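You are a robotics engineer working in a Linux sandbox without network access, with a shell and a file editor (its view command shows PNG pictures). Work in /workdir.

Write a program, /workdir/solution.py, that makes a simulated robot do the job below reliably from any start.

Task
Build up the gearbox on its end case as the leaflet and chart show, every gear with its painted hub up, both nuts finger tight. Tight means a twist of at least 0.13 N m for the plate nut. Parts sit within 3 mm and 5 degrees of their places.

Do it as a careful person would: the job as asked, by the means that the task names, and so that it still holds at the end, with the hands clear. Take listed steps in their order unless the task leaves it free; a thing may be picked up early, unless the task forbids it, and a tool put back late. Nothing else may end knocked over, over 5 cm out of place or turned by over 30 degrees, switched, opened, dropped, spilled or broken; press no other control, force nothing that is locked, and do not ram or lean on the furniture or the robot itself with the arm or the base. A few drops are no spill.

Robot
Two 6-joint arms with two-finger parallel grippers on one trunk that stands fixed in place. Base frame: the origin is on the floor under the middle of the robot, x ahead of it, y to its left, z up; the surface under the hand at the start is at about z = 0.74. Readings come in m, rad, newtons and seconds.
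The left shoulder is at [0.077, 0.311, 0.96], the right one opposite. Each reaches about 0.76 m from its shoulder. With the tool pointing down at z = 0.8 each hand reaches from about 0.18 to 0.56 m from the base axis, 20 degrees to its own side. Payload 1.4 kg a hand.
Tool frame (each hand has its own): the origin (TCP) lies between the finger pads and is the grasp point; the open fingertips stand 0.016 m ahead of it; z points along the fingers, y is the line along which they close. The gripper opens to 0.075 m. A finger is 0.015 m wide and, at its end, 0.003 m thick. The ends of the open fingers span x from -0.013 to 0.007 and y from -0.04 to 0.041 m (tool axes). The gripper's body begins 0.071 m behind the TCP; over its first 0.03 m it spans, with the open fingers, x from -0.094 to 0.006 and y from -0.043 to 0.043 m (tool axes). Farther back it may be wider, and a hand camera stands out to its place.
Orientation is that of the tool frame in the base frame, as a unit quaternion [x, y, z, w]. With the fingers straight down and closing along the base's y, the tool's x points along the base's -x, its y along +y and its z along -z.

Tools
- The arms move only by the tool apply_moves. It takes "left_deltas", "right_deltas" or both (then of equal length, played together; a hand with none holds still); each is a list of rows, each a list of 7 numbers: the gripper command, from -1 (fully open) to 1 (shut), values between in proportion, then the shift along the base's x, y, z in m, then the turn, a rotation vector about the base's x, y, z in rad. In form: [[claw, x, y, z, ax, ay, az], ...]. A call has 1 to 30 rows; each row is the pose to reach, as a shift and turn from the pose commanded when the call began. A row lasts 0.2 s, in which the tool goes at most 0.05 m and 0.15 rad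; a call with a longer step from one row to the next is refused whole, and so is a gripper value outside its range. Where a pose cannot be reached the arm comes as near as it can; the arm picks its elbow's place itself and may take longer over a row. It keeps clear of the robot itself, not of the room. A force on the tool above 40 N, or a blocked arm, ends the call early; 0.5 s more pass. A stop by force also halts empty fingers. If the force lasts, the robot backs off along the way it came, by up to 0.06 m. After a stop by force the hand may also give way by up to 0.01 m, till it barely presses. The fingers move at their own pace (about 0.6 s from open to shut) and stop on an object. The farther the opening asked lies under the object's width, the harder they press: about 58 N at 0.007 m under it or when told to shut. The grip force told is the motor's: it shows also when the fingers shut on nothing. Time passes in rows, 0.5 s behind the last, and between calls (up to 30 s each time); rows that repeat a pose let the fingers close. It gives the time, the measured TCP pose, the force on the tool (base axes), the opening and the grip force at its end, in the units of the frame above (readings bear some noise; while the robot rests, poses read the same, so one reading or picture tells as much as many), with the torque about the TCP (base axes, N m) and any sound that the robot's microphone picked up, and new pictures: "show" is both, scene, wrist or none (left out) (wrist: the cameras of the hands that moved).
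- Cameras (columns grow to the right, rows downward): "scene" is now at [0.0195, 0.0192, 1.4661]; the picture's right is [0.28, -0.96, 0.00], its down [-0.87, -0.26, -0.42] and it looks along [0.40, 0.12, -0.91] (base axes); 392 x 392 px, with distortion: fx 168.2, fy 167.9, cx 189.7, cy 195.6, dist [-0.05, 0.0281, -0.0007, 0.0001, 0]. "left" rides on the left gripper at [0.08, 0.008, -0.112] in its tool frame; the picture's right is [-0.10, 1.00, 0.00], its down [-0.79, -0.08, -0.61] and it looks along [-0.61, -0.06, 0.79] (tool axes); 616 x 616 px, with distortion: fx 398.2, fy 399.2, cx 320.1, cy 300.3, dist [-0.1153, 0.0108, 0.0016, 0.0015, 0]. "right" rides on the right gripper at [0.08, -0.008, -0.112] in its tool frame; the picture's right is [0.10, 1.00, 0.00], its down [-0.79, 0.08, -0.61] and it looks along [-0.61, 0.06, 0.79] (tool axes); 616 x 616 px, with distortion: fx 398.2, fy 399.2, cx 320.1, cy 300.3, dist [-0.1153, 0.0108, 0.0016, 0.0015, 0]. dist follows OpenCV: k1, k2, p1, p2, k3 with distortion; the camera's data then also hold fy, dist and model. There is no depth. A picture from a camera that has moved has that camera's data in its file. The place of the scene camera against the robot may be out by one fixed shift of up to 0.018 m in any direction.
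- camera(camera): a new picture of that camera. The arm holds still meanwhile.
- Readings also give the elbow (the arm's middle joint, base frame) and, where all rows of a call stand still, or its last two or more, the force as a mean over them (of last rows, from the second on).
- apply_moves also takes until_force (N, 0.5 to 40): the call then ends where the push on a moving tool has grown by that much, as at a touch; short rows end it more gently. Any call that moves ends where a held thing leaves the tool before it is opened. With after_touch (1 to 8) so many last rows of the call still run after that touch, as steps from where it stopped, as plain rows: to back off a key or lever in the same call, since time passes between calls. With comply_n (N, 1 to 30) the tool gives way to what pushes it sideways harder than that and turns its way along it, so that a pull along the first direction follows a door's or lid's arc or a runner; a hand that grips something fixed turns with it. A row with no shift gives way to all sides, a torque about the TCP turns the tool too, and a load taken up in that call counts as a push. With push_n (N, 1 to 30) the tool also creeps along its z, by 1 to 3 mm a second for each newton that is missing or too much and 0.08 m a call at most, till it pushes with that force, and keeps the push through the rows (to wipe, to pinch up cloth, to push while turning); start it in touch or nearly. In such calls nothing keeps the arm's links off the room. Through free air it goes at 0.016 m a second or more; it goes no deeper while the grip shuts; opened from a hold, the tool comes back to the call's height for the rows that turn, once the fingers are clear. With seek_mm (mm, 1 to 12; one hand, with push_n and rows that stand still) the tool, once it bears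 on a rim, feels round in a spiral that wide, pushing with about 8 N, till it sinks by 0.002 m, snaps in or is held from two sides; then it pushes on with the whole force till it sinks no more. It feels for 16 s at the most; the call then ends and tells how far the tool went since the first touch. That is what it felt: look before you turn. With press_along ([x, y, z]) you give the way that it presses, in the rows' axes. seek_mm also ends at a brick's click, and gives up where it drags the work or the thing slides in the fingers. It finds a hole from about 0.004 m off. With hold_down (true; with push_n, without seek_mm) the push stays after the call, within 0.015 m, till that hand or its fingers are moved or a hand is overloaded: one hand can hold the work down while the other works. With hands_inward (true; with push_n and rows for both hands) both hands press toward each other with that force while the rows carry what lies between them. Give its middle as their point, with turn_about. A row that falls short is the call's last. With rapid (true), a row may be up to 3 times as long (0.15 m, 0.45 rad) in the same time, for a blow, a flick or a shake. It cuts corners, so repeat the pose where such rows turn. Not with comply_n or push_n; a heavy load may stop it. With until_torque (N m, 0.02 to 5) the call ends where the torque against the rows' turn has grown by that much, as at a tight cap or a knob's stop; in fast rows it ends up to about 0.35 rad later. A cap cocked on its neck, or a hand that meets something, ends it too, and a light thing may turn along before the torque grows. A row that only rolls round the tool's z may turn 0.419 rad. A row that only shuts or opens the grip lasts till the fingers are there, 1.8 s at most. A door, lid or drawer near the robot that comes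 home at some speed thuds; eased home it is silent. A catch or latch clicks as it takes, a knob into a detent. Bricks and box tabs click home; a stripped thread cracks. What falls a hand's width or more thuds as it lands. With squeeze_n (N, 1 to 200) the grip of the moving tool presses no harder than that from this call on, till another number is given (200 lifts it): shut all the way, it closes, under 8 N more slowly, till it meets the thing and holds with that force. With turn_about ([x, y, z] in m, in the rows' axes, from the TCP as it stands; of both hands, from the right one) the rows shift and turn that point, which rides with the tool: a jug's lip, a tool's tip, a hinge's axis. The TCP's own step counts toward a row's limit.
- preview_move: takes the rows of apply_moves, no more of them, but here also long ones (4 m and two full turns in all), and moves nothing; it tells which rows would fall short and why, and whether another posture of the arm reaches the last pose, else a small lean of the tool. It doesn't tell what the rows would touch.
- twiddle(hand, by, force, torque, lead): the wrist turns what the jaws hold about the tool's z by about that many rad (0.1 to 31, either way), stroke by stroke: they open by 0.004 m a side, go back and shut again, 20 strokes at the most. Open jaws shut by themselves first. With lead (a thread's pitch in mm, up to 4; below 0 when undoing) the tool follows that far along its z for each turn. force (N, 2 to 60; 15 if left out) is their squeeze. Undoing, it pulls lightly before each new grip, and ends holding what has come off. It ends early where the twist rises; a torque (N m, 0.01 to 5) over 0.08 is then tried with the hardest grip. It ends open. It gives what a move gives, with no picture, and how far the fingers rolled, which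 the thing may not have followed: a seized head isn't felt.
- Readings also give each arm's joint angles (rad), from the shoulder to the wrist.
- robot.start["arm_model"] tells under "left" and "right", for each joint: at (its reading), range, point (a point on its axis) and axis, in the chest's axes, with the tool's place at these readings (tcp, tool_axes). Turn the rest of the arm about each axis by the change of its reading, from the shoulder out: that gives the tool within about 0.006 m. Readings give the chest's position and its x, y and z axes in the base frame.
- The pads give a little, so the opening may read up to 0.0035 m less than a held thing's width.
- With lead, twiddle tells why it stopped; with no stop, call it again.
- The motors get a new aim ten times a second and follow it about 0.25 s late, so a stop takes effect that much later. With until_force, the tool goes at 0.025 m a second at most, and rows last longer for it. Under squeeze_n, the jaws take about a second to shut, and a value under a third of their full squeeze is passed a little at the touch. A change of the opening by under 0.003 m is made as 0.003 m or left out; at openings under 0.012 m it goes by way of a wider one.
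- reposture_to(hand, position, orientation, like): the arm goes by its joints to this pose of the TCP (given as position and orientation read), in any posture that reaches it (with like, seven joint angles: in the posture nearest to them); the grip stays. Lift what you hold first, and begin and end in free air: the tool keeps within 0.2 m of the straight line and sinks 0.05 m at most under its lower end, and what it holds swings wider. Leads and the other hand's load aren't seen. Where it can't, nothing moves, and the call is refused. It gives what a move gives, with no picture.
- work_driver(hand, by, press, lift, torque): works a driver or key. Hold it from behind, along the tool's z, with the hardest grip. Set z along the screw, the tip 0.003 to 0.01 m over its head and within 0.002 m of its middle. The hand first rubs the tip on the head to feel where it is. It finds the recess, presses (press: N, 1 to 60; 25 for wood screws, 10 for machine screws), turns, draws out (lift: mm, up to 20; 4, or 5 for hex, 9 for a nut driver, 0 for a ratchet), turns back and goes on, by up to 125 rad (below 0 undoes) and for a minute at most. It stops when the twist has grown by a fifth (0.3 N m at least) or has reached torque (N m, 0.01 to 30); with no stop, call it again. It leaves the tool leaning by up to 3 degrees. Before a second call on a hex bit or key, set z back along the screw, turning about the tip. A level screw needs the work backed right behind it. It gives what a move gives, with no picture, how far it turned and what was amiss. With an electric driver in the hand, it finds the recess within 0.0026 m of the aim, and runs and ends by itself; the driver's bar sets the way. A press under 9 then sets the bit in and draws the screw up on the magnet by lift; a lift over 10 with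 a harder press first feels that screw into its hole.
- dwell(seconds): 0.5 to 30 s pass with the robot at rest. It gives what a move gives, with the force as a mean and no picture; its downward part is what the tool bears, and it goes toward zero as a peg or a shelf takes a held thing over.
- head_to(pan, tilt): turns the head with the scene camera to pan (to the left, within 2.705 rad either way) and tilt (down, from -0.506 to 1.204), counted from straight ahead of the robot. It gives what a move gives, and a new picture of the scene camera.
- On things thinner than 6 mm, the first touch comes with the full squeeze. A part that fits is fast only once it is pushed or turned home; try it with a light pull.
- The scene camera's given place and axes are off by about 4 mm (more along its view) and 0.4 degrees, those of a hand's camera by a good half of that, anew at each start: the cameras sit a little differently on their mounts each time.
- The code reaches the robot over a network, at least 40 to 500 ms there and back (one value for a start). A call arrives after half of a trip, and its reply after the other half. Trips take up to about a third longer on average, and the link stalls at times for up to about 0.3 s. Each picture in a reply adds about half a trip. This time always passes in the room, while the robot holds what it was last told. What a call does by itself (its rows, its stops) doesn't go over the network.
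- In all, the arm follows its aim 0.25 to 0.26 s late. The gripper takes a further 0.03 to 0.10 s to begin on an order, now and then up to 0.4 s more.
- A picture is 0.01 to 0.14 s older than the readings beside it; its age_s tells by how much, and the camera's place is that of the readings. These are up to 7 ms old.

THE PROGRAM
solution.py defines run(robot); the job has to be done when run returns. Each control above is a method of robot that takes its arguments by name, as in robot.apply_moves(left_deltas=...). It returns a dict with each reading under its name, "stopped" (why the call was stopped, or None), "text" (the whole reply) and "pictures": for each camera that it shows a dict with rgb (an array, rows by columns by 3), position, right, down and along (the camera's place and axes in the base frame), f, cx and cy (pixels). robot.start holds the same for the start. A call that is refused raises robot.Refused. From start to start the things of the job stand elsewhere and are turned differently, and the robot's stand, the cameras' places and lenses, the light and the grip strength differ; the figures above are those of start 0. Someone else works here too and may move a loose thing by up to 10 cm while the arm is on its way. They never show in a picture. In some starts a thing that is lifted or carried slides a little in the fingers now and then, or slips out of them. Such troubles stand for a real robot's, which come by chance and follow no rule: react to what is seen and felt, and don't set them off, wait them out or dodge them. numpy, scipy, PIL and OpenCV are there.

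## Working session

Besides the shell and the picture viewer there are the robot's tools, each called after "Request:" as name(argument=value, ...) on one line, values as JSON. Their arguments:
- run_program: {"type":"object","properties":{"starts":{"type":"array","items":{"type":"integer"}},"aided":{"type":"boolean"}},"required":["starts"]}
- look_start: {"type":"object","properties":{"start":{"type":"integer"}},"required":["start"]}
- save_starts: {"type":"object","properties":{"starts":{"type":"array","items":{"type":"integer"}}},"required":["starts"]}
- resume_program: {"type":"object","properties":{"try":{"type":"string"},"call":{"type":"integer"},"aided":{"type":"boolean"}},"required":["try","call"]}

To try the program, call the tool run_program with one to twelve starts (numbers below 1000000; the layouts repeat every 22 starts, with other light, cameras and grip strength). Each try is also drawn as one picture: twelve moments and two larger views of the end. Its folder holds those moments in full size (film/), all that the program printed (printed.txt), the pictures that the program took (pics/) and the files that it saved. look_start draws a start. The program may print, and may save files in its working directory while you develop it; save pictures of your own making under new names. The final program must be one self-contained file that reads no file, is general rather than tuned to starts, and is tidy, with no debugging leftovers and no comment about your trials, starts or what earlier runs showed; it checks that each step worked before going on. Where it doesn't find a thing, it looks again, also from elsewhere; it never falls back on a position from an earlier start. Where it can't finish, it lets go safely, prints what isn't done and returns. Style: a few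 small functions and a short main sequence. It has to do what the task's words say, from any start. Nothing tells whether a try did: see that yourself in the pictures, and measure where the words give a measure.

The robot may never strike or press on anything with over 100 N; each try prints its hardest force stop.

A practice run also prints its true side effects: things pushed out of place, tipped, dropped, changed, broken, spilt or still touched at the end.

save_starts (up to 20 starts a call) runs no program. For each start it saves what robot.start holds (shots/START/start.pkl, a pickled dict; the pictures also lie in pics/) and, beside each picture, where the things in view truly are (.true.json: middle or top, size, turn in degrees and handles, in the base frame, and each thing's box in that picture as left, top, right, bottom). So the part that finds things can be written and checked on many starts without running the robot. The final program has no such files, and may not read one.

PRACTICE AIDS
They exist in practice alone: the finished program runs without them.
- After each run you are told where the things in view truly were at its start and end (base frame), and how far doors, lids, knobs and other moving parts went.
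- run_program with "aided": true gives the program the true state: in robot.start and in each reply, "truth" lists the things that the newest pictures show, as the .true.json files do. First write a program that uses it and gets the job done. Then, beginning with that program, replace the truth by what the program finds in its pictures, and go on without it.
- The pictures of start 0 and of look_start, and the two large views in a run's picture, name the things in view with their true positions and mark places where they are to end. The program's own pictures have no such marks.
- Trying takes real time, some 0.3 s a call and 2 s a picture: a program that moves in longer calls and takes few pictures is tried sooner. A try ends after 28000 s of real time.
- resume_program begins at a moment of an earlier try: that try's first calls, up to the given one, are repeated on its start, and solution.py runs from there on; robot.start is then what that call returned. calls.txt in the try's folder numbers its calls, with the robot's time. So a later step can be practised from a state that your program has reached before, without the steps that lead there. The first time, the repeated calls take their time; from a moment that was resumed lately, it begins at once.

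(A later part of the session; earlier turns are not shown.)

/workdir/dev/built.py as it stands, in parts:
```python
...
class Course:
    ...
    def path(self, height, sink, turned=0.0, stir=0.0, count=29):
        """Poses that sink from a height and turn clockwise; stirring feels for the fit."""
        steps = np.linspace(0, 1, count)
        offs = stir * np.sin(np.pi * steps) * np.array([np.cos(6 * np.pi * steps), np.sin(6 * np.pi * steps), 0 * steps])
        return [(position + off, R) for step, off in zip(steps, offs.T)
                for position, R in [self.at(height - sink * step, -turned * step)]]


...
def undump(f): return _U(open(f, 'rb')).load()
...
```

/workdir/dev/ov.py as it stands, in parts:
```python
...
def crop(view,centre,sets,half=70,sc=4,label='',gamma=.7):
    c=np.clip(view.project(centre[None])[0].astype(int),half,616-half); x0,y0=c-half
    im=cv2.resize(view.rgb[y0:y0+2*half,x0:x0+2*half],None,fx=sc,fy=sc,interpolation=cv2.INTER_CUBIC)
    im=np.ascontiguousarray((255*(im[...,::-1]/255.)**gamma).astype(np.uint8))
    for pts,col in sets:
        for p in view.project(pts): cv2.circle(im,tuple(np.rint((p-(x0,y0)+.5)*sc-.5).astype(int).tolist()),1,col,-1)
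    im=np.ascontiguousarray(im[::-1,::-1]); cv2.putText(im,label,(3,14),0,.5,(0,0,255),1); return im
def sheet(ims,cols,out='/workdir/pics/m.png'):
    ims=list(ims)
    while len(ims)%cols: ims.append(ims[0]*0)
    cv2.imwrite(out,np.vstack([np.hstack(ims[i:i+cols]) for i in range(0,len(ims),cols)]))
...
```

```bash
cd /workdir && cat src/h_work.py src/i_build.py
```

```text
# ---------------------------------------------------------------- taking parts and standing them down

HOVER, STROKE = 14 * MM, np.radians(120)


def travel(arm, bench, pose, look=True):
    """Takes the hand over everything to a pose, and there a picture."""
    if arm.adrift:
        arm.glide(raised(arm.tool(), max(0.96 - arm.tool()[0][2], 0)), 0.035)
        arm.reposture(arm.aim)
    room, aims = route(arm, pose, bench.obstacles())
    if room < 19 * MM:
        note('  room', room * 1e3)
    if room < 0:
        raise Trouble(f"the {arm.hand} arm has no free way")
    done = arm.play(aims + aims[-1:], look)
    check_grip(arm)
    if not done:
        raise Trouble(f"the {arm.hand} arm was stopped on its way")
    if look:
        orient(arm, bench)


def check_grip(arm):
    if arm.held and arm.opening < thickness(arm.held.kind, arm.held.pose) - 7 * MM:
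        kind, arm.held = arm.held.kind, None
        raise Trouble(f"the {kind.name} slipped out")


def park(arms, bench, but=None):
    """Takes the arms to their resting places."""
    for arm in arms:
        rest = look_pose(*LOOKS[arm.hand][-1])
        if arm is not but:
            if length(arm.tool()[0] - rest[0]) > 0.04:
                travel(arm, bench, rest, look=False)
            arm.adrift = True


def orient(arm, bench):
    """Places the arm's newest picture on the map."""
    view, clear = arm.view, arm.view.clear.copy()
    bench.hide_case(view)
    if arm.held:
        view.hide(arm.held.balls(view.tool())[:, :3])
    before = view.tool()
    count = locate(view, bench.grains)
    view.clear = clear
    note('   loc', count, difference(view.tool(), before) * 1e3)


def lengthwise(pose):
    return tuple(bearing_of(pose[1][:, 0]) + np.array([0, np.pi]))


def loose_site(bench, part, room=3 * MM):
    return Site(part.pose[0], bench.obstacles(part), 12 * MM, lengthwise(part.pose) if part.kind is PLATE else (), room=room)


def post_site(bench, kind, post):
    seat = bench.seat(post)
    site = Site(bench.at(post, seat), bench.obstacles(), 10 * MM, rise=post.top + HOVER - seat)
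    if kind is PLATE:
        return replace(site, spare=6 * MM, yaws=lengthwise(bench.case), falls=(10 * MM,))
    if kind is NUT:
        return replace(site, spare=16 * MM, swing=STROKE / 2)
    return replace(site, falls=tuple(np.arange(4 * MM, np.clip(post.top - seat - 10 * MM, 5 * MM, 55 * MM), 8 * MM)))


def put_grips(arms, bench, kind, post):
    """The ways to hold a part on its post; if possible only those in which the hand's camera sees it well."""
    site = post_site(bench, kind, post)
    return grips(arms, kind, site, leans=LEANS[3:8]) or grips(arms, kind, site)


def through_grips(bench, part, puts):
    """Grips on a loose part whose hold also serves for one of the grips `puts`, each with the cost of both."""
    site = loose_site(bench, part)
    takes = [(best_grip(put.arm, part.kind, put.inner, site), put) for put in puts]
    return [take._replace(cost=take.cost + put.cost) for take, put in takes if take.cost < np.inf]


def choices(arms, bench, kind, puts):
    """Ways to take a part of a kind, the handiest first: the grip, the part, and whether the hold serves to mount it."""
    tiers = ((lambda part: through_grips(bench, part, puts), True),
             (lambda part: grips(arms, kind, loose_site(bench, part)), False),
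             (lambda part: grips(arms, kind, loose_site(bench, part, -2 * MM), makeshift, np.radians(np.arange(-20, 58, 1.5))), False))
    for takes, direct in tiers:
        ways = [(take, part, direct) for part in bench.parts if part.kind is kind for take in takes(part)]
        yield from sorted(ways, key=lambda way: way[0].cost)


def inspect(arm, bench, part, grip):
    """Measures a loose part from close by; gives the grip that fits it as it lies."""
    turns = {NUT: np.radians(np.arange(-30, 30, 6)), PLATE: np.radians(np.arange(-3, 3.1, 1))}.get(part.kind, [0])
    level = spread(*[np.arange(-16, 17) * MM] * 2, [0], [0], [0], turns)
    try:
        travel(arm, bench, raised(holding(grip.inner, part.pose[0], grip.yaw), 40 * MM))
        keep('see', arm.view, part)
        moves = np.r_[level, level @ block_diag(arm.view.pose[1], np.eye(3)).T]
        pose, share = part.measure(arm.view, part.pose, moves, [3 * MM, 3 * MM, 1.5 * MM, 0, 0, 0.05])
        note('   see %.2f' % share, difference(pose, part.pose) * 1e3)
        if share < 0.3:
            raise Trouble(f"the {part.kind.name} is not where it was")
    except Trouble:
        bench.forget(part)
        raise
    part.pose = pose
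    square = replace(loose_site(bench, part, 0), yaws=(part.squared(grip.yaw),))
    fits = part.kind is not NUT or best_grip(arm, NUT, grip.inner, square).cost < np.inf
    return grip._replace(yaw=square.yaws[0]) if fits else grip


def pick(bench, part, grip):
    """Takes a loose part, after a close look at it; True if the hold is as deep as it was meant to be."""
    arm, kind, width = grip.arm, part.kind, thickness(part.kind, grip.inner)
    arm.gap = width + 12 * MM
    grip = inspect(arm, bench, part, grip)
    low = holding(grip.inner, part.pose[0], grip.yaw)
    for _ in range(4):
        arm.land(low, 0.4 if kind in (NUT, PLATE) else 1)
        note('   landed', difference(arm.tool(), low) * 1e3)
        if abs(arm.tool()[0][2] - low[0][2] - 0.3 * MM) < 2.5 * MM:
            break
    arm.grip(0, squeeze_n=200)
    bench.parts.remove(part)
    high = arm.tool()[0][2] - low[0][2]
    note('   down', difference(arm.tool(), low) * 1e3, 'width %.1f' % (arm.opening * 1e3), arm.reply[arm.hand + '_force'])
    if abs(arm.opening - width + 1.0 * MM) > 3 * MM or high > 9 * MM:
        arm.grip(width + 12 * MM)
        raise Trouble(f"the {kind.name} was not gripped well")
    position, R = carried(inverted(arm.tool()), (part.pose[0], rot_z(part.squared(grip.yaw))))
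    arm.held = Part(kind, (position * [1, 0, 1], R))
    return high < 4 * MM


def stand_down(arm, bench, puts=()):
    """Stands the held part on a free place from which one of the grips `puts` can fetch it."""
    kind, inner, ways = arm.held.kind, arm.held.pose, []
    handy = [0.38, 0.15 * (puts[0].arm if puts else arm).side, BENCH]
    for pose in sorted(bench.free_places(kind), key=lambda pose: length(pose[0] - handy)):
        leave = best_grip(arm, kind, inner, loose_site(bench, Part(kind, pose)))
        if leave.cost < np.inf:
            fetch = min((take.cost for take in through_grips(bench, Part(kind, pose), puts[:4])), default=99)
            ways.append((leave.cost + fetch, leave, pose))
            if sum(way[0] < 99 for way in ways) == 8 or len(ways) == 40:
                break
    if not ways:
        raise Trouble(f"there is no place for the {kind.name}")
    _, leave, pose = min(ways, key=lambda way: way[0])
    low = holding(inner, pose[0], leave.yaw)
    note('   stand', pose[0] * 1e3, np.degrees(leave.yaw))
    travel(arm, bench, raised(low, 25 * MM), look=False)
    arm.settle(low, 12 * MM)
    arm.lower(low[0][2], 1)
    position, R = carried(arm.tool(), inner)
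    bench.parts.append(Part(kind, standing(position, bearing_of(R[:, 0]))))
    arm.held = None
    arm.grip(thickness(kind, inner) + 12 * MM)
    arm.glide(raised(low, 30 * MM))


def look_again(arms, bench, near):
    """Looks for what is missing: first round a place, then all over the bench."""
    sights = sorted(zip(bench.grains, [(arm, look) for arm in arms for look in LOOKS[arm.hand]]),
                    key=lambda sight: length(sight[0].view.pose[0] - near) + 1 - sight[0].view.sees(near[None])[0])
    views = []
    for batch, least in ((sights[:2], 0.35), (sights[2:5], 0.25), (sights[5:], 0.08)):
        if not bench.missing():
            return
        for _, (arm, look) in sorted(batch, key=lambda sight: sight[1][0].side):
            park(arms, bench, but=arm)
            arm.gap = FULL_OPENING
            travel(arm, bench, look_pose(*look))
            bench.hide_case(arm.view)
            views.append(arm.view)
        keep('look', views, bench)
        bench.search(views, least)


# ---------------------------------------------------------------- putting parts in their places

PAD = np.array([2, 0, 11]) * MM
STEPS = np.arange(-6, 6.1, 0.6) * MM
LEAD, SNUG = 0.5 * MM, 0.2


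def check_hold(arm):
    """Measures in the newest picture how the part now lies in the fingers: it may have sunk, or swung between the pads."""
    check_grip(arm)
    view, tool = arm.view, arm.view.tool()
    pose = carried(tool, arm.held.pose)
    sinks, swings = spread(np.arange(-8, 10, 0.5) * MM, np.linspace(-0.4, 0.15, 23)).T
    turns = np.outer(swings, tool[1][:, 1])
    slips = np.c_[np.outer(sinks, view.pose[1][:, 1]) + np.cross(turns, pose[0] - placed(tool, PAD)), turns]
    pose, share = arm.held.measure(view, pose, slips, [1.2 * MM] * 3 + [0.02] * 3)
    note('   held %.2f' % share, difference(carried(inverted(tool), pose), arm.held.pose) * 1e3)
    if share > 0.45:
        arm.held.pose = carried(inverted(tool), pose)
    view.hide(arm.held.balls(tool)[:, :3])


def check_case(view, bench):
    """The case's pose as this picture has it."""
    shifts = spread(STEPS, STEPS, STEPS[2::4], [0], [0], [0]) @ block_diag(view.pose[1], np.eye(3)).T
    covered, capped = bench.seat(RIGHT), bench.seat(MIDDLE) > MIDDLE.foot
    case, share = measure(view, lambda eye: case_outline(eye, covered, capped), bench.case, shifts, [1.5 * MM] * 3 + [0.002] * 3)
    note('   case %.2f' % share, difference(case, bench.case) * 1e3)
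    return case if share > 0.3 else bench.case


@dataclass
class Course:
    """How a part in some hold is brought down a post."""
    grip: Grip
    case: tuple
    post: Post

    def at(self, height, turned=0.0):
        """The tool's pose with the part at that height."""
        return holding(self.grip.inner, placed(self.case, [self.post.x, self.post.y, height]), self.grip.yaw + turned)

    def path(self, height, sink, turned=0.0, stir=0.0, count=29):
        """Poses that sink from a height and turn clockwise; stirring feels for the fit."""
        steps = np.linspace(0, 1, count)
        offs = stir * np.sin(np.pi * steps) * np.array([np.cos(6 * np.pi * steps), np.sin(6 * np.pi * steps), 0 * steps])
        return [(position + off, R) for step, off in zip(steps, offs.T)
                for position, R in [self.at(height - sink * step, -turned * step)]]


def hover(arm, bench, post):
    """Holds the part upright over a post and measures both."""
    kind = arm.held.kind
    site = replace(post_site(bench, kind, post), room=1 * MM)
    for _ in range(4):
        grip = best_grip(arm, kind, arm.held.pose, site)
        if grip.cost == np.inf:
            break
        yaw = grip.yaw + site.swing
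        over = holding(grip.inner, bench.at(post, post.top + HOVER), yaw)
        if arm.adrift or length(difference(over, arm.tool()) * [1, 1, 0.3, 0.1, 0.1, 0.1]) > 0.02:
            travel(arm, bench, over, look=False)
        arm.settle(over, look=True)
        keep('over', arm.view, arm.held, bench.case, bench.seat(LEFT))
        check_hold(arm)
        if length(difference(arm.held.pose, grip.inner)[3:]) < 0.08:
            return Course(grip._replace(inner=arm.held.pose, yaw=yaw), check_case(arm.view, bench), post)
    raise Trouble(f"the {kind.name} cannot be brought to its place in this hold")


def enter(arm, bench, post):
    """Lowers the held part till it has gone on a post; where it catches at the mouth, it is stirred gently."""
    for _ in range(4):
        course = hover(arm, bench, post)
        top = course.at(post.top)
        if arm.poise(top, 9 * MM, 1.2 * MM):
            arm.lower(top[0][2] - 7 * MM, 1.5)
            note('   at', difference(arm.tool(), top) * 1e3)
            if arm.tool()[0][2] > top[0][2] - 8 * MM:
                arm.follow(course.path(post.top - 4 * MM, 6 * MM, stir=3 * MM), push=1)
            off = difference(arm.tool(), top)
            note('   on', off * 1e3, arm.reply[arm.hand + '_force'])
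            check_grip(arm)
            if off[2] < -7 * MM and length(off[:2]) < 6 * MM:
                return course
        arm.glide(course.at(post.top + HOVER), 8 * MM)
    raise Trouble(f"the {arm.held.kind.name} did not go on")


def sticking(view, case, kind, post, seat):
    """How far over its seat a part on a post is seen to stick, and the share of its outline that shows there."""
    part = Part(kind, carried(case, ([post.x, post.y, seat], np.eye(3))))
    keep('after', view, [part], case)
    view.hide(placed(case, np.vstack([arc(post.x, post.y, z, post.radius)[:, :3] for z in (seat + kind.height, post.top + 0.01)])))
    lifts = spread([0], [0], np.arange(-10, 60, 0.5) * MM, np.linspace(-0.08, 0.08, 17) if kind is PLATE else [0], [0], [0])
    pose, share = part.measure(view, part.pose, lifts, [1 * MM] * 3 + [0] * 3)
    note('   seat %.2f' % share, difference(pose, part.pose) * 1e3)
    return (placed(pose, part.hull()) - placed(part.pose, part.hull()))[:, 2].max(), share


def thread(arm, bench, post):
    """Puts the held part on its shaft, takes it as far down as the hand can follow, and lets it slide home."""
    kind, seat, course = arm.held.kind, bench.seat(post), enter(arm, bench, post)
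    for push in (0.5, 2.5, 5.5):
        arm.glide(course.at(seat + course.grip.fall), 6 * MM, push=push)
        note('   low', difference(arm.tool(), course.at(seat + course.grip.fall)) * 1e3, arm.reply[arm.hand + '_force'])
        if push > 1:
            arm.glide(arm.tool())
        arm.held = None
        arm.grip(2 * kind.neck + 10 * MM, look=True)
        high, share = sticking(arm.view, course.case, kind, post, seat)
        if high < 4 * MM or share < 0.6:
            bench.add(kind, post)
            return arm.glide(course.at(post.top + HOVER), 18 * MM)
        arm.glide(course.at(seat + max(high, course.grip.fall) + 3 * MM), 6 * MM)
        arm.grip(0)
    raise Stuck(f"the {kind.name} does not go down to its seat")


def press(arm, pose, push):
    """Comes down on a spot with the shut fingertips, presses, eases off and rises."""
    arm.glide(raised(pose, 28 * MM))
    for share in (0, 0.4, 1, 0.4):
        arm.glide(pose, 4 * MM, push=push * share)
        note('   press', difference(arm.tool(), pose) * 1e3, arm.reply[arm.hand + '_force'])
    arm.glide(raised(pose, 28 * MM), 8 * MM)


def cap(arm, bench, post):
    """Lays the held plate over studs and bearings, and presses both its ends home."""
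    part, course = arm.held, enter(arm, bench, post)
    arm.glide(course.at(post.foot + 5 * MM), 3 * MM, push=2)
    arm.glide(arm.tool())
    arm.held = None
    arm.grip(2 * PLATE.neck + 6 * MM, look=True)
    if sticking(arm.view, course.case, PLATE, post, post.foot)[1] < 0.3:
        arm.grip(0)
        arm.held = part
        raise Trouble("the plate lies askew")
    arm.glide(course.at(post.top + HOVER), 9 * MM, look=True)
    sticking(arm.view, check_case(arm.view, bench), PLATE, post, post.foot)
    arm.grip(0)
    for push in (4, 8, 12):
        for y in (68 * MM, -68 * MM):
            press(arm, replace(course, post=post._replace(y=y)).at(post.foot + 4 * MM), push)
        arm.glide(course.at(post.top + HOVER), look=True)
        if sticking(arm.view, check_case(arm.view, bench), PLATE, post, post.foot)[0] < 3 * MM:
            return bench.add(PLATE, post)
    raise Stuck("the plate does not go down to its seat")


def start_nut(arm, bench, post):
    """Turns the held nut onto its stud, till a light pull shows that the thread has taken."""
    for _ in range(6):
        course = hover(arm, bench, post)
        top = course.at(post.top)
        arm.poise(top, 8 * MM, 1 * MM)
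        arm.lower(top[0][2] - 2 * MM, 0.5)
        arm.follow(course.path(post.top - 1 * MM, LEAD, STROKE, stir=2.5 * MM), push=1)
        low = arm.tool()[0][2]
        arm.glide(course.at(post.top + 13 * MM, -STROKE), 3 * MM)
        check_grip(arm)
        note('   pull %.1f' % ((arm.tool()[0][2] - low) * 1e3))
        if arm.tool()[0][2] - low < 6.5 * MM:
            arm.glide(course.at(post.top - 1.5 * MM, -STROKE), 3 * MM)
            return course
    raise Trouble("the nut did not take its thread")


def stands_fast(arm, stroke):
    """Turns the nut step by step; True once it is so tight that it prises the softly shut jaws apart."""
    least = arm.opening
    for step in zip(stroke, stroke[1:]):
        arm.follow(step)
        note('    step %.1f' % (arm.opening * 1e3), arm.reply[arm.hand + '_ft_torque'][2], '%.1f' % np.degrees(turn_between(arm.tool()[1], step[1][1])[2]))
        least = min(least, arm.opening)
        if arm.opening > least + 0.6 * MM:
            return True
    return False


def screw(arm, bench, post):
    """Runs the held nut down its stud, stroke by stroke, till it is tight; the soft grip cannot overtighten it."""
    course, height, wary = start_nut(arm, bench, post), post.top - 1.5 * MM, False
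    course.grip, arm.held = course.grip._replace(inner=in_hand(NUT, lean_of(course.grip.inner))), None
    for _ in range(45):
        stroke = course.path(max(height, post.foot), LEAD, STROKE, count=17)
        arm.grip(2 * NUT.neck + 16 * MM)
        if arm.adrift:
            arm.reposture(arm.aim_for(arm.tool()))
        arm.follow(stroke[::-1])
        arm.grip(0, squeeze_n=30)
        note('   stroke %.1f' % (height * 1e3), 'width %.1f' % (arm.opening * 1e3), difference(arm.tool(), stroke[0]) * 1e3)
        if arm.opening < 2 * NUT.neck - 4 * MM:
            arm.grip(2 * NUT.neck + 16 * MM)
            raise Trouble("the nut came off its stud")
        if arm.opening > 2 * NUT.neck + 3 * MM:
            height = max(height, post.foot) + 3 * LEAD
        elif not wary:
            arm.follow(stroke, until_torque=SNUG)
        elif stands_fast(arm, stroke):
            note('   tight', 'width %.1f' % (arm.opening * 1e3), arm.reply[arm.hand + '_ft_torque'], np.degrees(turn_between(arm.tool()[1], stroke[0][1])))
            arm.grip(2 * NUT.neck + 16 * MM)
            arm.glide(raised(arm.tool(), 30 * MM), 8 * MM)
            if height > post.foot + 4 * MM:
                raise Stuck("the nut jams on its stud")
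            return bench.add(NUT, post)
        height -= LEAD
        wary = height < post.foot + 3 * LEAD or "torque" in (arm.reply["stopped"] or "")
    raise Stuck("the nut does not come tight")


def fit(arms, bench, kind, post):
    """Fetches a part and mounts it. After a mishap it is stood down or looked for, and taken in another way."""
    puts, arm, mishaps = put_grips(arms, bench, kind, post), arms[0], 0
    for _ in range(14 if puts else 0):
        try:
            if arm.held:
                stand_down(arm, bench, puts)
            look_again(arms, bench, np.r_[arm.tool()[0][:2], BENCH])
            ways = list(islice(choices(arms, bench, kind, puts), 1 + mishaps // 2 * 2))
            if not ways:
                bench.forget(*[part for part in bench.parts if part.kind is kind])
                continue
            (take, part, direct), arm = ways[-1], ways[-1][0].arm
            note('  >', kind.name, arm.hand, direct, 'cost %.1f' % take.cost, np.degrees([lean_of(take.inner), take.yaw]), part.pose[0][:2] * 1e3)
            park(arms, bench, but=arm)
            if pick(bench, part, take) and direct:
                return {PLATE: cap, NUT: screw}.get(kind, thread)(arm, bench, post)
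        except Trouble as trouble:
            note(f"Trying again: {trouble}")
            mishaps += 1
    raise Stuck(f"the {kind.name} cannot be brought to its place")


def withdraw(arms, bench):
    """Stands down what is held, lets go and takes the hands clear."""
    for arm, _ in product(arms, range(3)):
        with suppress(Trouble):
            if arm.held:
                stand_down(arm, bench)
            if arm.gap == 0:
                arm.grip(arm.opening + 10 * MM)
            park([arm], bench)


# ---------------------------------------------------------------- the job

ORDER = [(YELLOW, SHORT), (RED, RIGHT), (WHITE, LEFT), (HUB, RIGHT), (SLEEVE, LEFT), (ORANGE, RIGHT), (YELLOW, LEFT),
         (SLEEVE, RIGHT), (SLEEVE, LEFT), (BLUE, RIGHT), (GREEN, LEFT), (HUB, RIGHT), (SLEEVE, LEFT), (GREEN, RIGHT),
         (BLUE, LEFT), (BEARING, RIGHT), (BEARING, LEFT), (PLATE, MIDDLE), (NUT, STUDS[0]), (NUT, STUDS[1])]


def run(robot):
    arms, bench = [Arm(robot, hand) for hand in LOOKS], None
    try:
        bench = survey(arms)
        for kind, post in ORDER:
            fit(arms, bench, kind, post)
        print("The gearbox is built and both nuts are tight.")
    except Stuck as why:
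        print(f"Stopped: {why}. Not fitted:", ", ".join(kind.name for kind, _ in ORDER[len(bench.built) if bench else 0:]))
    if bench:
        withdraw(arms, bench)
```

```bash
cd /workdir && cat dev/hook.py dev/e6.py dev/e8.py dev/mk.sh dev/rs.sh dev/lib.py dev/lg.sh dev/ov.py; ls runs | tail -40
```

```text
# ======== development harness
import pickle, os, time, sys, io, traceback
np.set_printoptions(precision=1, suppress=True, linewidth=200)
class _P(pickle.Pickler):
    def persistent_id(s, o):
        if o is _R[0]: return ('robot',)
        if isinstance(o, type) and globals().get(o.__name__) is o and o.__module__ == __name__: return ('cls', o.__name__)
        if isinstance(o, Kind): return ('kind', o.name)
        if o is _G[0]: return ('grains', _G[1])
class _U(pickle.Unpickler):
    def persistent_load(s, p):
        if p[0] == 'robot': return _R[0]
        if p[0] == 'grains':
            if _G[1] != p[1]:
                _G[1] = p[1]; _G[0] = [Grain(v, 1.2e-3) for v in undump(p[1])]
            return _G[0]
        if p[0] == 'cls': return globals()[p[1]]
        return next(k for k in [*globals().values(),*UPSET] if isinstance(k, Kind) and k.name == p[1])
_R = [object()]; _G = [object(), None]
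def keep_map(bench):
    f = os.path.abspath('map.pkl'); dump([g.view for g in bench.grains], f); _G[:] = bench.grains, f
def dump(o, f):
    with open(f, 'wb') as h: _P(h).dump(o)
def undump(f): return _U(open(f, 'rb')).load()
class Spy:
    def __init__(s, robot): s.r = robot; s.start = robot.start; s.Refused = robot.Refused; s.n = 0; s.log = open('log.txt', 'a'); s.truth = None; s.t = robot.start['t']
    def __getattr__(s, name):
        def call(**k):
            o = getattr(s.r, name)(**k); s.n += 1; s.t = o.get('t', s.t)
            extra = [l for l in o['text'].split('\n') if not l.startswith(('left_', 'right_', 'chest', 'head', 't:')) and 'joints allow' not in l and 'stops so far' not in l]
            print(s.n, o.get('t'), name, {a: (len(b) if isinstance(b, list) and 'deltas' in a else b) for a, b in k.items()}, o.get('stopped'), extra, file=s.log, flush=True)
            if (o.get('stopped') or extra) and 'torque grew' not in str(o.get('stopped')): print('  !', s.n, (o.get('stopped') or str(extra))[:90])
            if o.get('truth'): s.truth = o['truth']
            return o
        return call
def note(*a):
    if not str(a[0]).startswith('  ') or VERBOSE: print(*a)
    if hasattr(_R[0], 'log'): print('#', *a, file=_R[0].log, flush=True)
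VERBOSE = False; DROOP = False
def keep(tag, *o): dump(o, f'k{_R[0].n:03d}_{tag}.pkl')
def run(robot):
    robot=_R[0]=Spy(robot)
    if 'STATE' in globals():
        arms,bench=undump(STATE); bench.__dict__.setdefault('duds',[])
    else:
        arms=[Arm(robot,h) for h in LOOKS]
        bench=survey(arms); keep_map(bench)
    try:
        for kind,post in ORDER[len(bench.built):globals().get('UPTO',20)]:
            keep('state',arms,bench)
            fit(arms,bench,kind,post)
    except Stuck as e: note('STUCK',e)
    except Exception: note(traceback.format_exc())
    keep('state',arms,bench)
    withdraw(arms,bench)
    print('built',len(bench.built),'t',_R[0].t)
def run(robot):
    robot=_R[0]=Spy(robot)
    arms=[Arm(robot,h) for h in LOOKS]
    bench=survey(arms); keep_map(bench); keep('state',arms,bench)
    rng=np.random.default_rng(int(bench.case[0][0]*1e5))
    try:
        ways=[(g,p) for p in bench.parts if p.kind is NUT for g in grips(arms,NUT,loose_site(bench,p))]
        take,part=min(ways,key=lambda w:w[0].cost); arm=take.arm
        pick(bench,part,take)
        for n in range(6):
            spots=[p[0] for p in bench.free_places(replace(NUT,radius=30*MM))]
            spot=min(spots,key=lambda p:length(p[:2]-[.42,-.1]-rng.normal(0,.05,2)))
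            lean=np.radians([-20,25,0,55,25,-10][n]); h=[.2,.22,.15,.15,.22,.12][n]
            travel(arm,bench,(spot+UP*h,facing(bearing_of(spot-arm.model.shoulder),lean)),look=False)
            arm.held=None; arm.grip(36*MM); arm.grip(FULL_OPENING)
            sights=sorted(zip(bench.grains,[(a,l) for a in arms for l in LOOKS[a.hand]]),key=lambda s:length(s[0].view.pose[0]-spot)+1-s[0].view.sees(spot[None])[0]+9*(s[1][0] is not arm))
            views=[]; t=None
            for _,(a,look) in sights[:3]:
                travel(arm,bench,look_pose(*look)); bench.hide_case(arm.view); views.append(arm.view)
            pl=Plan(views,*AREA,1.25*MM).within(bench.outline,bench.taken())
            t=pl.find(LYING_NUT,3); u=pl.find(NUT,1)
            print(n,np.degrees(lean),spot*1e3,[('%.2f'%x[0],x[1]*1e3) for x in t+u])
            at=max(t+u,key=lambda x:x[0]-length(x[1]-spot[:2]))[1]
            part=Part(replace(NUT,neck=12*MM),standing(at)); site=loose_site(bench,part,0)
            G=grips([arm],part.kind,site); close=[]
            if not G: break
            G2=grips([arm],part.kind,replace(site,yaws=(G[0].yaw+rng.choice([-1,1])*1.0,)))
            arm.gap=36*MM
            for g in G2[:1]+G[:1]:
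                travel(arm,bench,raised(holding(g.inner,part.pose[0],g.yaw),40*MM)); close.append(arm.view)
            keep('drop',views,close,at,t,bench)
            low=holding(g.inner,part.pose[0],g.yaw); arm.land(low,.4); arm.grip(0,squeeze_n=200); print('  w',arm.opening)
            if arm.opening<8*MM: break
            arm.held=Part(NUT,g.inner)
    except Exception: note(traceback.format_exc())
#!/bin/bash
# mk.sh experiment.py
cd /workdir; cat src/*.py dev/hook.py "$@" > solution.py; python -c "import ast;ast.parse(open('solution.py').read())"
#!/bin/bash
# rs.sh state.pkl upto [experiment]
cd /workdir; echo "STATE='/workdir/$1'; UPTO=$2" > /tmp/st.py; dev/mk.sh /tmp/st.py ${3:-dev/e6.py}
import glob,sys,os,pickle,time
_src=''.join(open(f).read() for f in sorted(glob.glob('/workdir/src/*.py'))+['/workdir/dev/hook.py'])
open('/workdir/dev/built.py','w').write(_src)
sys.path.insert(0,'/workdir/dev')
from built import *
np.set_printoptions(precision=2,suppress=True,linewidth=200)
def nominal(h,s=0):
    st=pickle.load(open(f'/workdir/shots/{s}/start.pkl','rb')); p=st['pictures'][h]
    tool=(np.array(st[h+'_position']),Rotation.from_quat(st[h+'_orientation']).as_matrix())
    return carried(inverted(tool),(np.array(p['position']),Rotation.from_matrix(np.array([p['right'],p['down'],p['along']]).T).as_matrix()))
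def oldviews(run):
    L=[e for e in pickle.load(open(run+'/log.pkl','rb')) if e['h'] in e['pics']]
    M={h:Model(sd,nominal(h)) for h,sd in(('left',1),('right',-1))}; V=[]
    for e in L:
        h=e['h']; q=np.delete(e['o'][h+'_joint angles'],2)
        v=View(e['pics'][h],M[h],q,np.clip((q-e['qc'])/.008,-1,1),0,e['o'][h+'_gripper_width']); v.truth=e.get('truth'); v.h=h; V.append(v)
    return M,V
#!/bin/bash
# lg.sh run : notes only
grep -v "None \[\]$" /workdir/runs/$1/log.txt | grep -v "#    found" | sed 's/\] [a-zA-Z ]* \[[-0-9., e]*\]$/]/' | cut -c1-${2:-170}
import sys; sys.path.insert(0,'/workdir/dev')
from lib import *
def crop(view,centre,sets,half=70,sc=4,label='',gamma=.7):
    c=np.clip(view.project(centre[None])[0].astype(int),half,616-half); x0,y0=c-half
    im=cv2.resize(view.rgb[y0:y0+2*half,x0:x0+2*half],None,fx=sc,fy=sc,interpolation=cv2.INTER_CUBIC)
    im=np.ascontiguousarray((255*(im[...,::-1]/255.)**gamma).astype(np.uint8))
    for pts,col in sets:
        for p in view.project(pts): cv2.circle(im,tuple(np.rint((p-(x0,y0)+.5)*sc-.5).astype(int).tolist()),1,col,-1)
    im=np.ascontiguousarray(im[::-1,::-1]); cv2.putText(im,label,(3,14),0,.5,(0,0,255),1); return im
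def sheet(ims,cols,out='/workdir/pics/m.png'):
    ims=list(ims)
    while len(ims)%cols: ims.append(ims[0]*0)
    cv2.imwrite(out,np.vstack([np.hstack(ims[i:i+cols]) for i in range(0,len(ims),cols)]))
def outl(view,kind,pose): return placed(pose,part_outline(kind,placed(inverted(pose),view.pose[0]))[:,:3])
def caseo(view,case): return placed(case,case_outline(placed(inverted(case),view.pose[0]))[:,:3])
def show(f,**k):
    o=undump(f); v=o[0]; lab=f.split('/')[-2][4:]+f.split('/')[-1][:-4]
    if '_see' in f or '_grip' in f: return crop(v,o[1].pose[0]+UP*.01,[(outl(v,o[1].kind,o[1].pose),(255,0,255))],label=lab,**k)
    if '_over' in f:
        P=carried(v.tool(),o[1].pose); return crop(v,P[0],[(outl(v,o[1].kind,P),(255,0,255)),(caseo(v,o[2]),(0,255,0))],label=lab,**k)
    if '_after' in f: return crop(v,o[1][-1].pose[0]+UP*.01,[(outl(v,o[1][-1].kind,o[1][-1].pose),(255,0,255)),(caseo(v,o[2]),(0,255,0))],label=lab,**k)
if __name__=='__main__':
    cols,half,sc=map(int,sys.argv[1:4])
    sheet([show(f,half=half,sc=sc) for f in sys.argv[4:]],cols)
032_start14
032_start15
032_start16
032_start18
032_start3
032_start7
032_start9
033_start16
034_start16
035_start22
035_start23
035_start24
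035_start25
035_start26
035_start27
035_start28
035_start30
035_start31
035_start33
036_start29
036_start32
036_start34
036_start35
036_start36
036_start37
036_start38
036_start39
036_start40
036_start41
037_start0
037_start12
037_start15
037_start3
037_start6
037_start9
038_start0
038_start15
038_start3
038_start6
038_start9
```

```bash
cd /workdir && cat dev/t41.py; python dev/t41.py runs/032_* runs/035_* runs/036_* 2>&1 | tail -60; cat dev/t43.py dev/t45.py
```

```text
import glob,re,numpy as np,sys
for f in sorted(sum([glob.glob(f'/workdir/runs/{r}_*/log.txt') for r in sys.argv[1:]],[])):
    L=open(f).read().split('\n'); out=[]; kind=None; lifts=0
    for i,l in enumerate(L):
        m=re.match(r'#   > (.*?) (left|right) (\w+) cost \S+ \[ *(\S+)',l)
        if m: kind=m.group(1)[:6]+' l'+m.group(4).rstrip('.')
        if l.startswith('#    down'):
            t0=float(L[i-1].split()[1]); n0=int(L[i-1].split()[0]); lifts+=1; dz=float(re.findall(r'-?\d+\.\d*',l)[2])
        if l.startswith('#    held'):
            v=[float(x) for x in re.findall(r'-?\d+\.\d*',l)]
            if v[0]>.45 and (np.hypot(v[1],v[3])>2.8 or abs(v[5])>70): out.append('slide %s (%.0f %.0f %.0f)'%(kind,v[1],v[3],v[5]))
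        if 'left the tool' in l and l[0]!='#':
            out.append('OUT %s call+%d row %s t%.1f dz%.1f'%(kind,int(l.split()[0])-n0,re.search(r'row (\d+)',l).group(1),float(l.split()[1])-t0,dz))
    print(f[14:25],lifts,' | '.join(out))
import sys; sys.path.insert(0,'/workdir/dev')
from ov import *
import glob
for f,k in [(x,LYING_NUT) for x in sorted(glob.glob('runs/035_start23/k[4-7]*_look.pkl'))[:3]]+[(x,UPSET[-1]) for x in sorted(glob.glob('runs/036_start35/k*_look.pkl'))[:3]]:
    views,bench=undump(f); t=time.time(); [bench.hide_case(v) for v in views]
    pl=Plan(views,*AREA,1.25*MM).within(bench.outline,bench.taken())
    print(k.name,[('%.2f'%x[0],x[1]*1e3) for x in pl.find(k,3)],time.time()-t)
import sys; sys.path.insert(0,'/workdir/dev')
from ov import *
import glob
D=[]
for f in sorted(glob.glob('runs/038_*/k*_drop.pkl')):
    views,close,at,t,bench=undump(f); D+=[(f[14:16]+f[-13:-9],v,at) for v in close]
dump(D,'dev/drops.pkl')
sheet([crop(v,np.r_[at,.748],[],half=50,sc=2,label='%d '%i+n,gamma=1) for i,(n,v,at) in enumerate(D)],8)
```

```bash
cd /workdir && python dev/t41.py 028 029 030 031 032 035 036 2>&1 | cut -c1-330 | tail -70
```

```text
028_start14 1 
029_start14 1 
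030_start14 2 slide None (5 -2 22)
031_start14 0 
032_start13 2 
032_start14 16 slide yellow l48 (4 -1 13) | slide white  l44 (0 2 72) | slide orange l25 (4 -0 2) | slide yellow l30 (5 -0 3) | slide sleeve l25 (3 1 -20) | slide green  l25 (3 -0 2) | slide green  l25 (4 0 8) | OUT blue g l35 call+1 row 9 t2.9 dz1.7
032_start15 10 slide red ge l25 (3 0 -4) | slide sleeve l25 (-0 5 -45)
032_start16 23 slide sleeve l25 (-4 2 -25) | slide brass  l35 (0 0 -86) | slide bearin l44 (-8 9 -51) | slide plate l-10 (-3 -1 6) | slide nut l51 (-2 3 87)
032_start18 23 slide yellow l54 (2 1 50) | slide red ge l35 (5 4 -55) | slide white  l40 (0 4 -26) | slide brass  l25 (4 2 -24) | slide sleeve l30 (0 5 -36) | slide yellow l25 (3 -0 10) | slide sleeve l25 (-0 5 -35) | slide sleeve l25 (2 2 -23) | slide green  l25 (3 0 4) | slide bearin l25 (3 -0 -7) | slide bearin l48 (0 0 -201)
032_start3/ 20 slide brass  l35 (-0 -1 -74) | slide sleeve l30 (-1 5 -32) | slide brass  l35 (0 1 -164) | slide sleeve l44 (0 5 -33) | slide bearin l44 (-8 4 203) | slide bearin l44 (-6 0 351)
032_start7/ 22 slide sleeve l25 (-3 4 -37) | slide nut l54 (-3 3 24) | OUT nut l54 call+105 row 29 t362.9 dz0.3 | OUT nut l54 call+119 row 28 t404.8 dz0.3 | OUT nut l54 call+126 row 27 t425.9 dz0.3 | OUT nut l54 call+133 row 27 t446.9 dz0.3 | OUT nut l54 call+154 row 26 t508.7 dz0.3 | OUT nut l54 call+161 row 25 t528.9 dz0.3 | O
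032_start9/ 26 slide yellow l48 (5 -2 165) | slide red ge l30 (4 1 2) | slide brass  l35 (0 1 -74) | slide brass  l25 (3 -0 -0) | slide sleeve l25 (-0 6 -44) | slide sleeve l44 (0 3 -136) | slide sleeve l25 (0 5 -48) | slide brass  l35 (2 0 -116) | slide brass  l30 (3 1 3) | slide sleeve l40 (1 3 -235) | slide bearin l25 (4 0 14
035_start22 23 
035_start23 27 slide sleeve l35 (-0 0 -166) | OUT sleeve l25 call+1 row 7 t3.7 dz-0.6 | slide brass  l35 (1 0 -76) | slide nut l30 (-5 -2 -19) | OUT nut l30 call+1 row 6 t2.2 dz-1.0
035_start24 26 OUT sleeve l35 call+1 row 9 t3.9 dz-0.8
035_start25 25 
035_start26 27 
035_start27 33 OUT sleeve l25 call+1 row 7 t2.3 dz-0.0 | OUT bearin l25 call+1 row 5 t1.9 dz0.0 | OUT plate l40 call+1 row 30 t8.9 dz1.6 | OUT plate l10 call+1 row 5 t1.9 dz-0.3
035_start28 21 slide bearin l35 (2 2 -20)
035_start30 26 OUT brass  l30 call+1 row 7 t3.5 dz0.3 | slide sleeve l30 (0 3 34) | OUT plate l30 call+1 row 5 t2.5 dz-1.4
035_start31 28 slide yellow l54 (4 -1 65) | slide red ge l30 (4 1 -5) | slide white  l35 (4 1 -3) | slide yellow l25 (3 -1 4) | slide sleeve l25 (3 1 -4) | slide blue g l25 (3 1 4) | slide green  l25 (3 -0 1) | slide brass  l35 (2 -0 -153) | OUT sleeve l20 call+1 row 7 t3.9 dz-0.1 | slide green  l25 (3 -1 4) | slide nut l35 (4 4
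035_start33 28 slide sleeve l30 (1 1 -138) | slide brass  l30 (1 0 -144) | slide bearin l30 (1 -0 -155)
036_start29 30 OUT red ge l25 call+1 row 6 t2.5 dz1.3 | OUT white  l30 call+1 row 9 t3.6 dz-0.8 | slide orange l25 (4 6 11) | OUT blue g l25 call+1 row 8 t2.6 dz0.7 | OUT plate l51 call+1 row 28 t8.5 dz0.1
036_start32 28 slide bearin l35 (-0 1 -118) | OUT bearin l20 call+1 row 5 t2.2 dz0.3 | OUT bearin l20 call+1 row 6 t2.3 dz0.4
036_start34 27 slide white  l35 (-2 2 -16)
036_start35 3 slide red ge l25 (2 5 2) | OUT red ge l25 call+3 row 9 t11.1 dz1.8
036_start36 27 slide brass  l35 (0 0 -81)
036_start37 20 slide yellow l44 (6 -0 15) | slide yellow l44 (3 -2 177) | slide yellow l44 (4 -1 11) | slide yellow l44 (1 -2 98) | OUT red ge l30 call+1 row 9 t3.2 dz0.4 | slide red ge l30 (4 -0 -12) | slide white  l35 (3 0 1) | OUT brass  l25 call+1 row 6 t2.5 dz-0.3 | OUT orange l25 call+1 row 5 t2.0 dz0.3 | slide orange l25 
036_start38 27 slide yellow l44 (4 -0 -3) | slide bearin l35 (-0 1 -166) | slide bearin l20 (4 -0 5) | slide nut l20 (3 -1 6)
036_start39 27 slide sleeve l25 (-2 2 -27)
036_start40 29 slide red ge l35 (4 5 -26) | OUT sleeve l30 call+1 row 11 t3.1 dz-0.6 | OUT orange l25 call+1 row 6 t2.2 dz1.2
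036_start41 27 slide brass  l35 (-0 0 -130) | OUT brass  l25 call+1 row 8 t2.7 dz1.2 | OUT green  l25 call+1 row 9 t2.6 dz2.4
```

```bash
cd /workdir && cat > dev/t46.py <<'E'
import sys; sys.path.insert(0,'/workdir/dev')
from ov import *
D=undump('dev/drops.pkl')
sheet([crop(D[i][1],np.r_[D[i][2],.748],[],half=40,sc=4,label='%d '%i,gamma=1) for i in (2,8,12,19,10,11,14,16,17,21,25,28)],4)
E
python dev/t46.py
```

```text
(no output)
```

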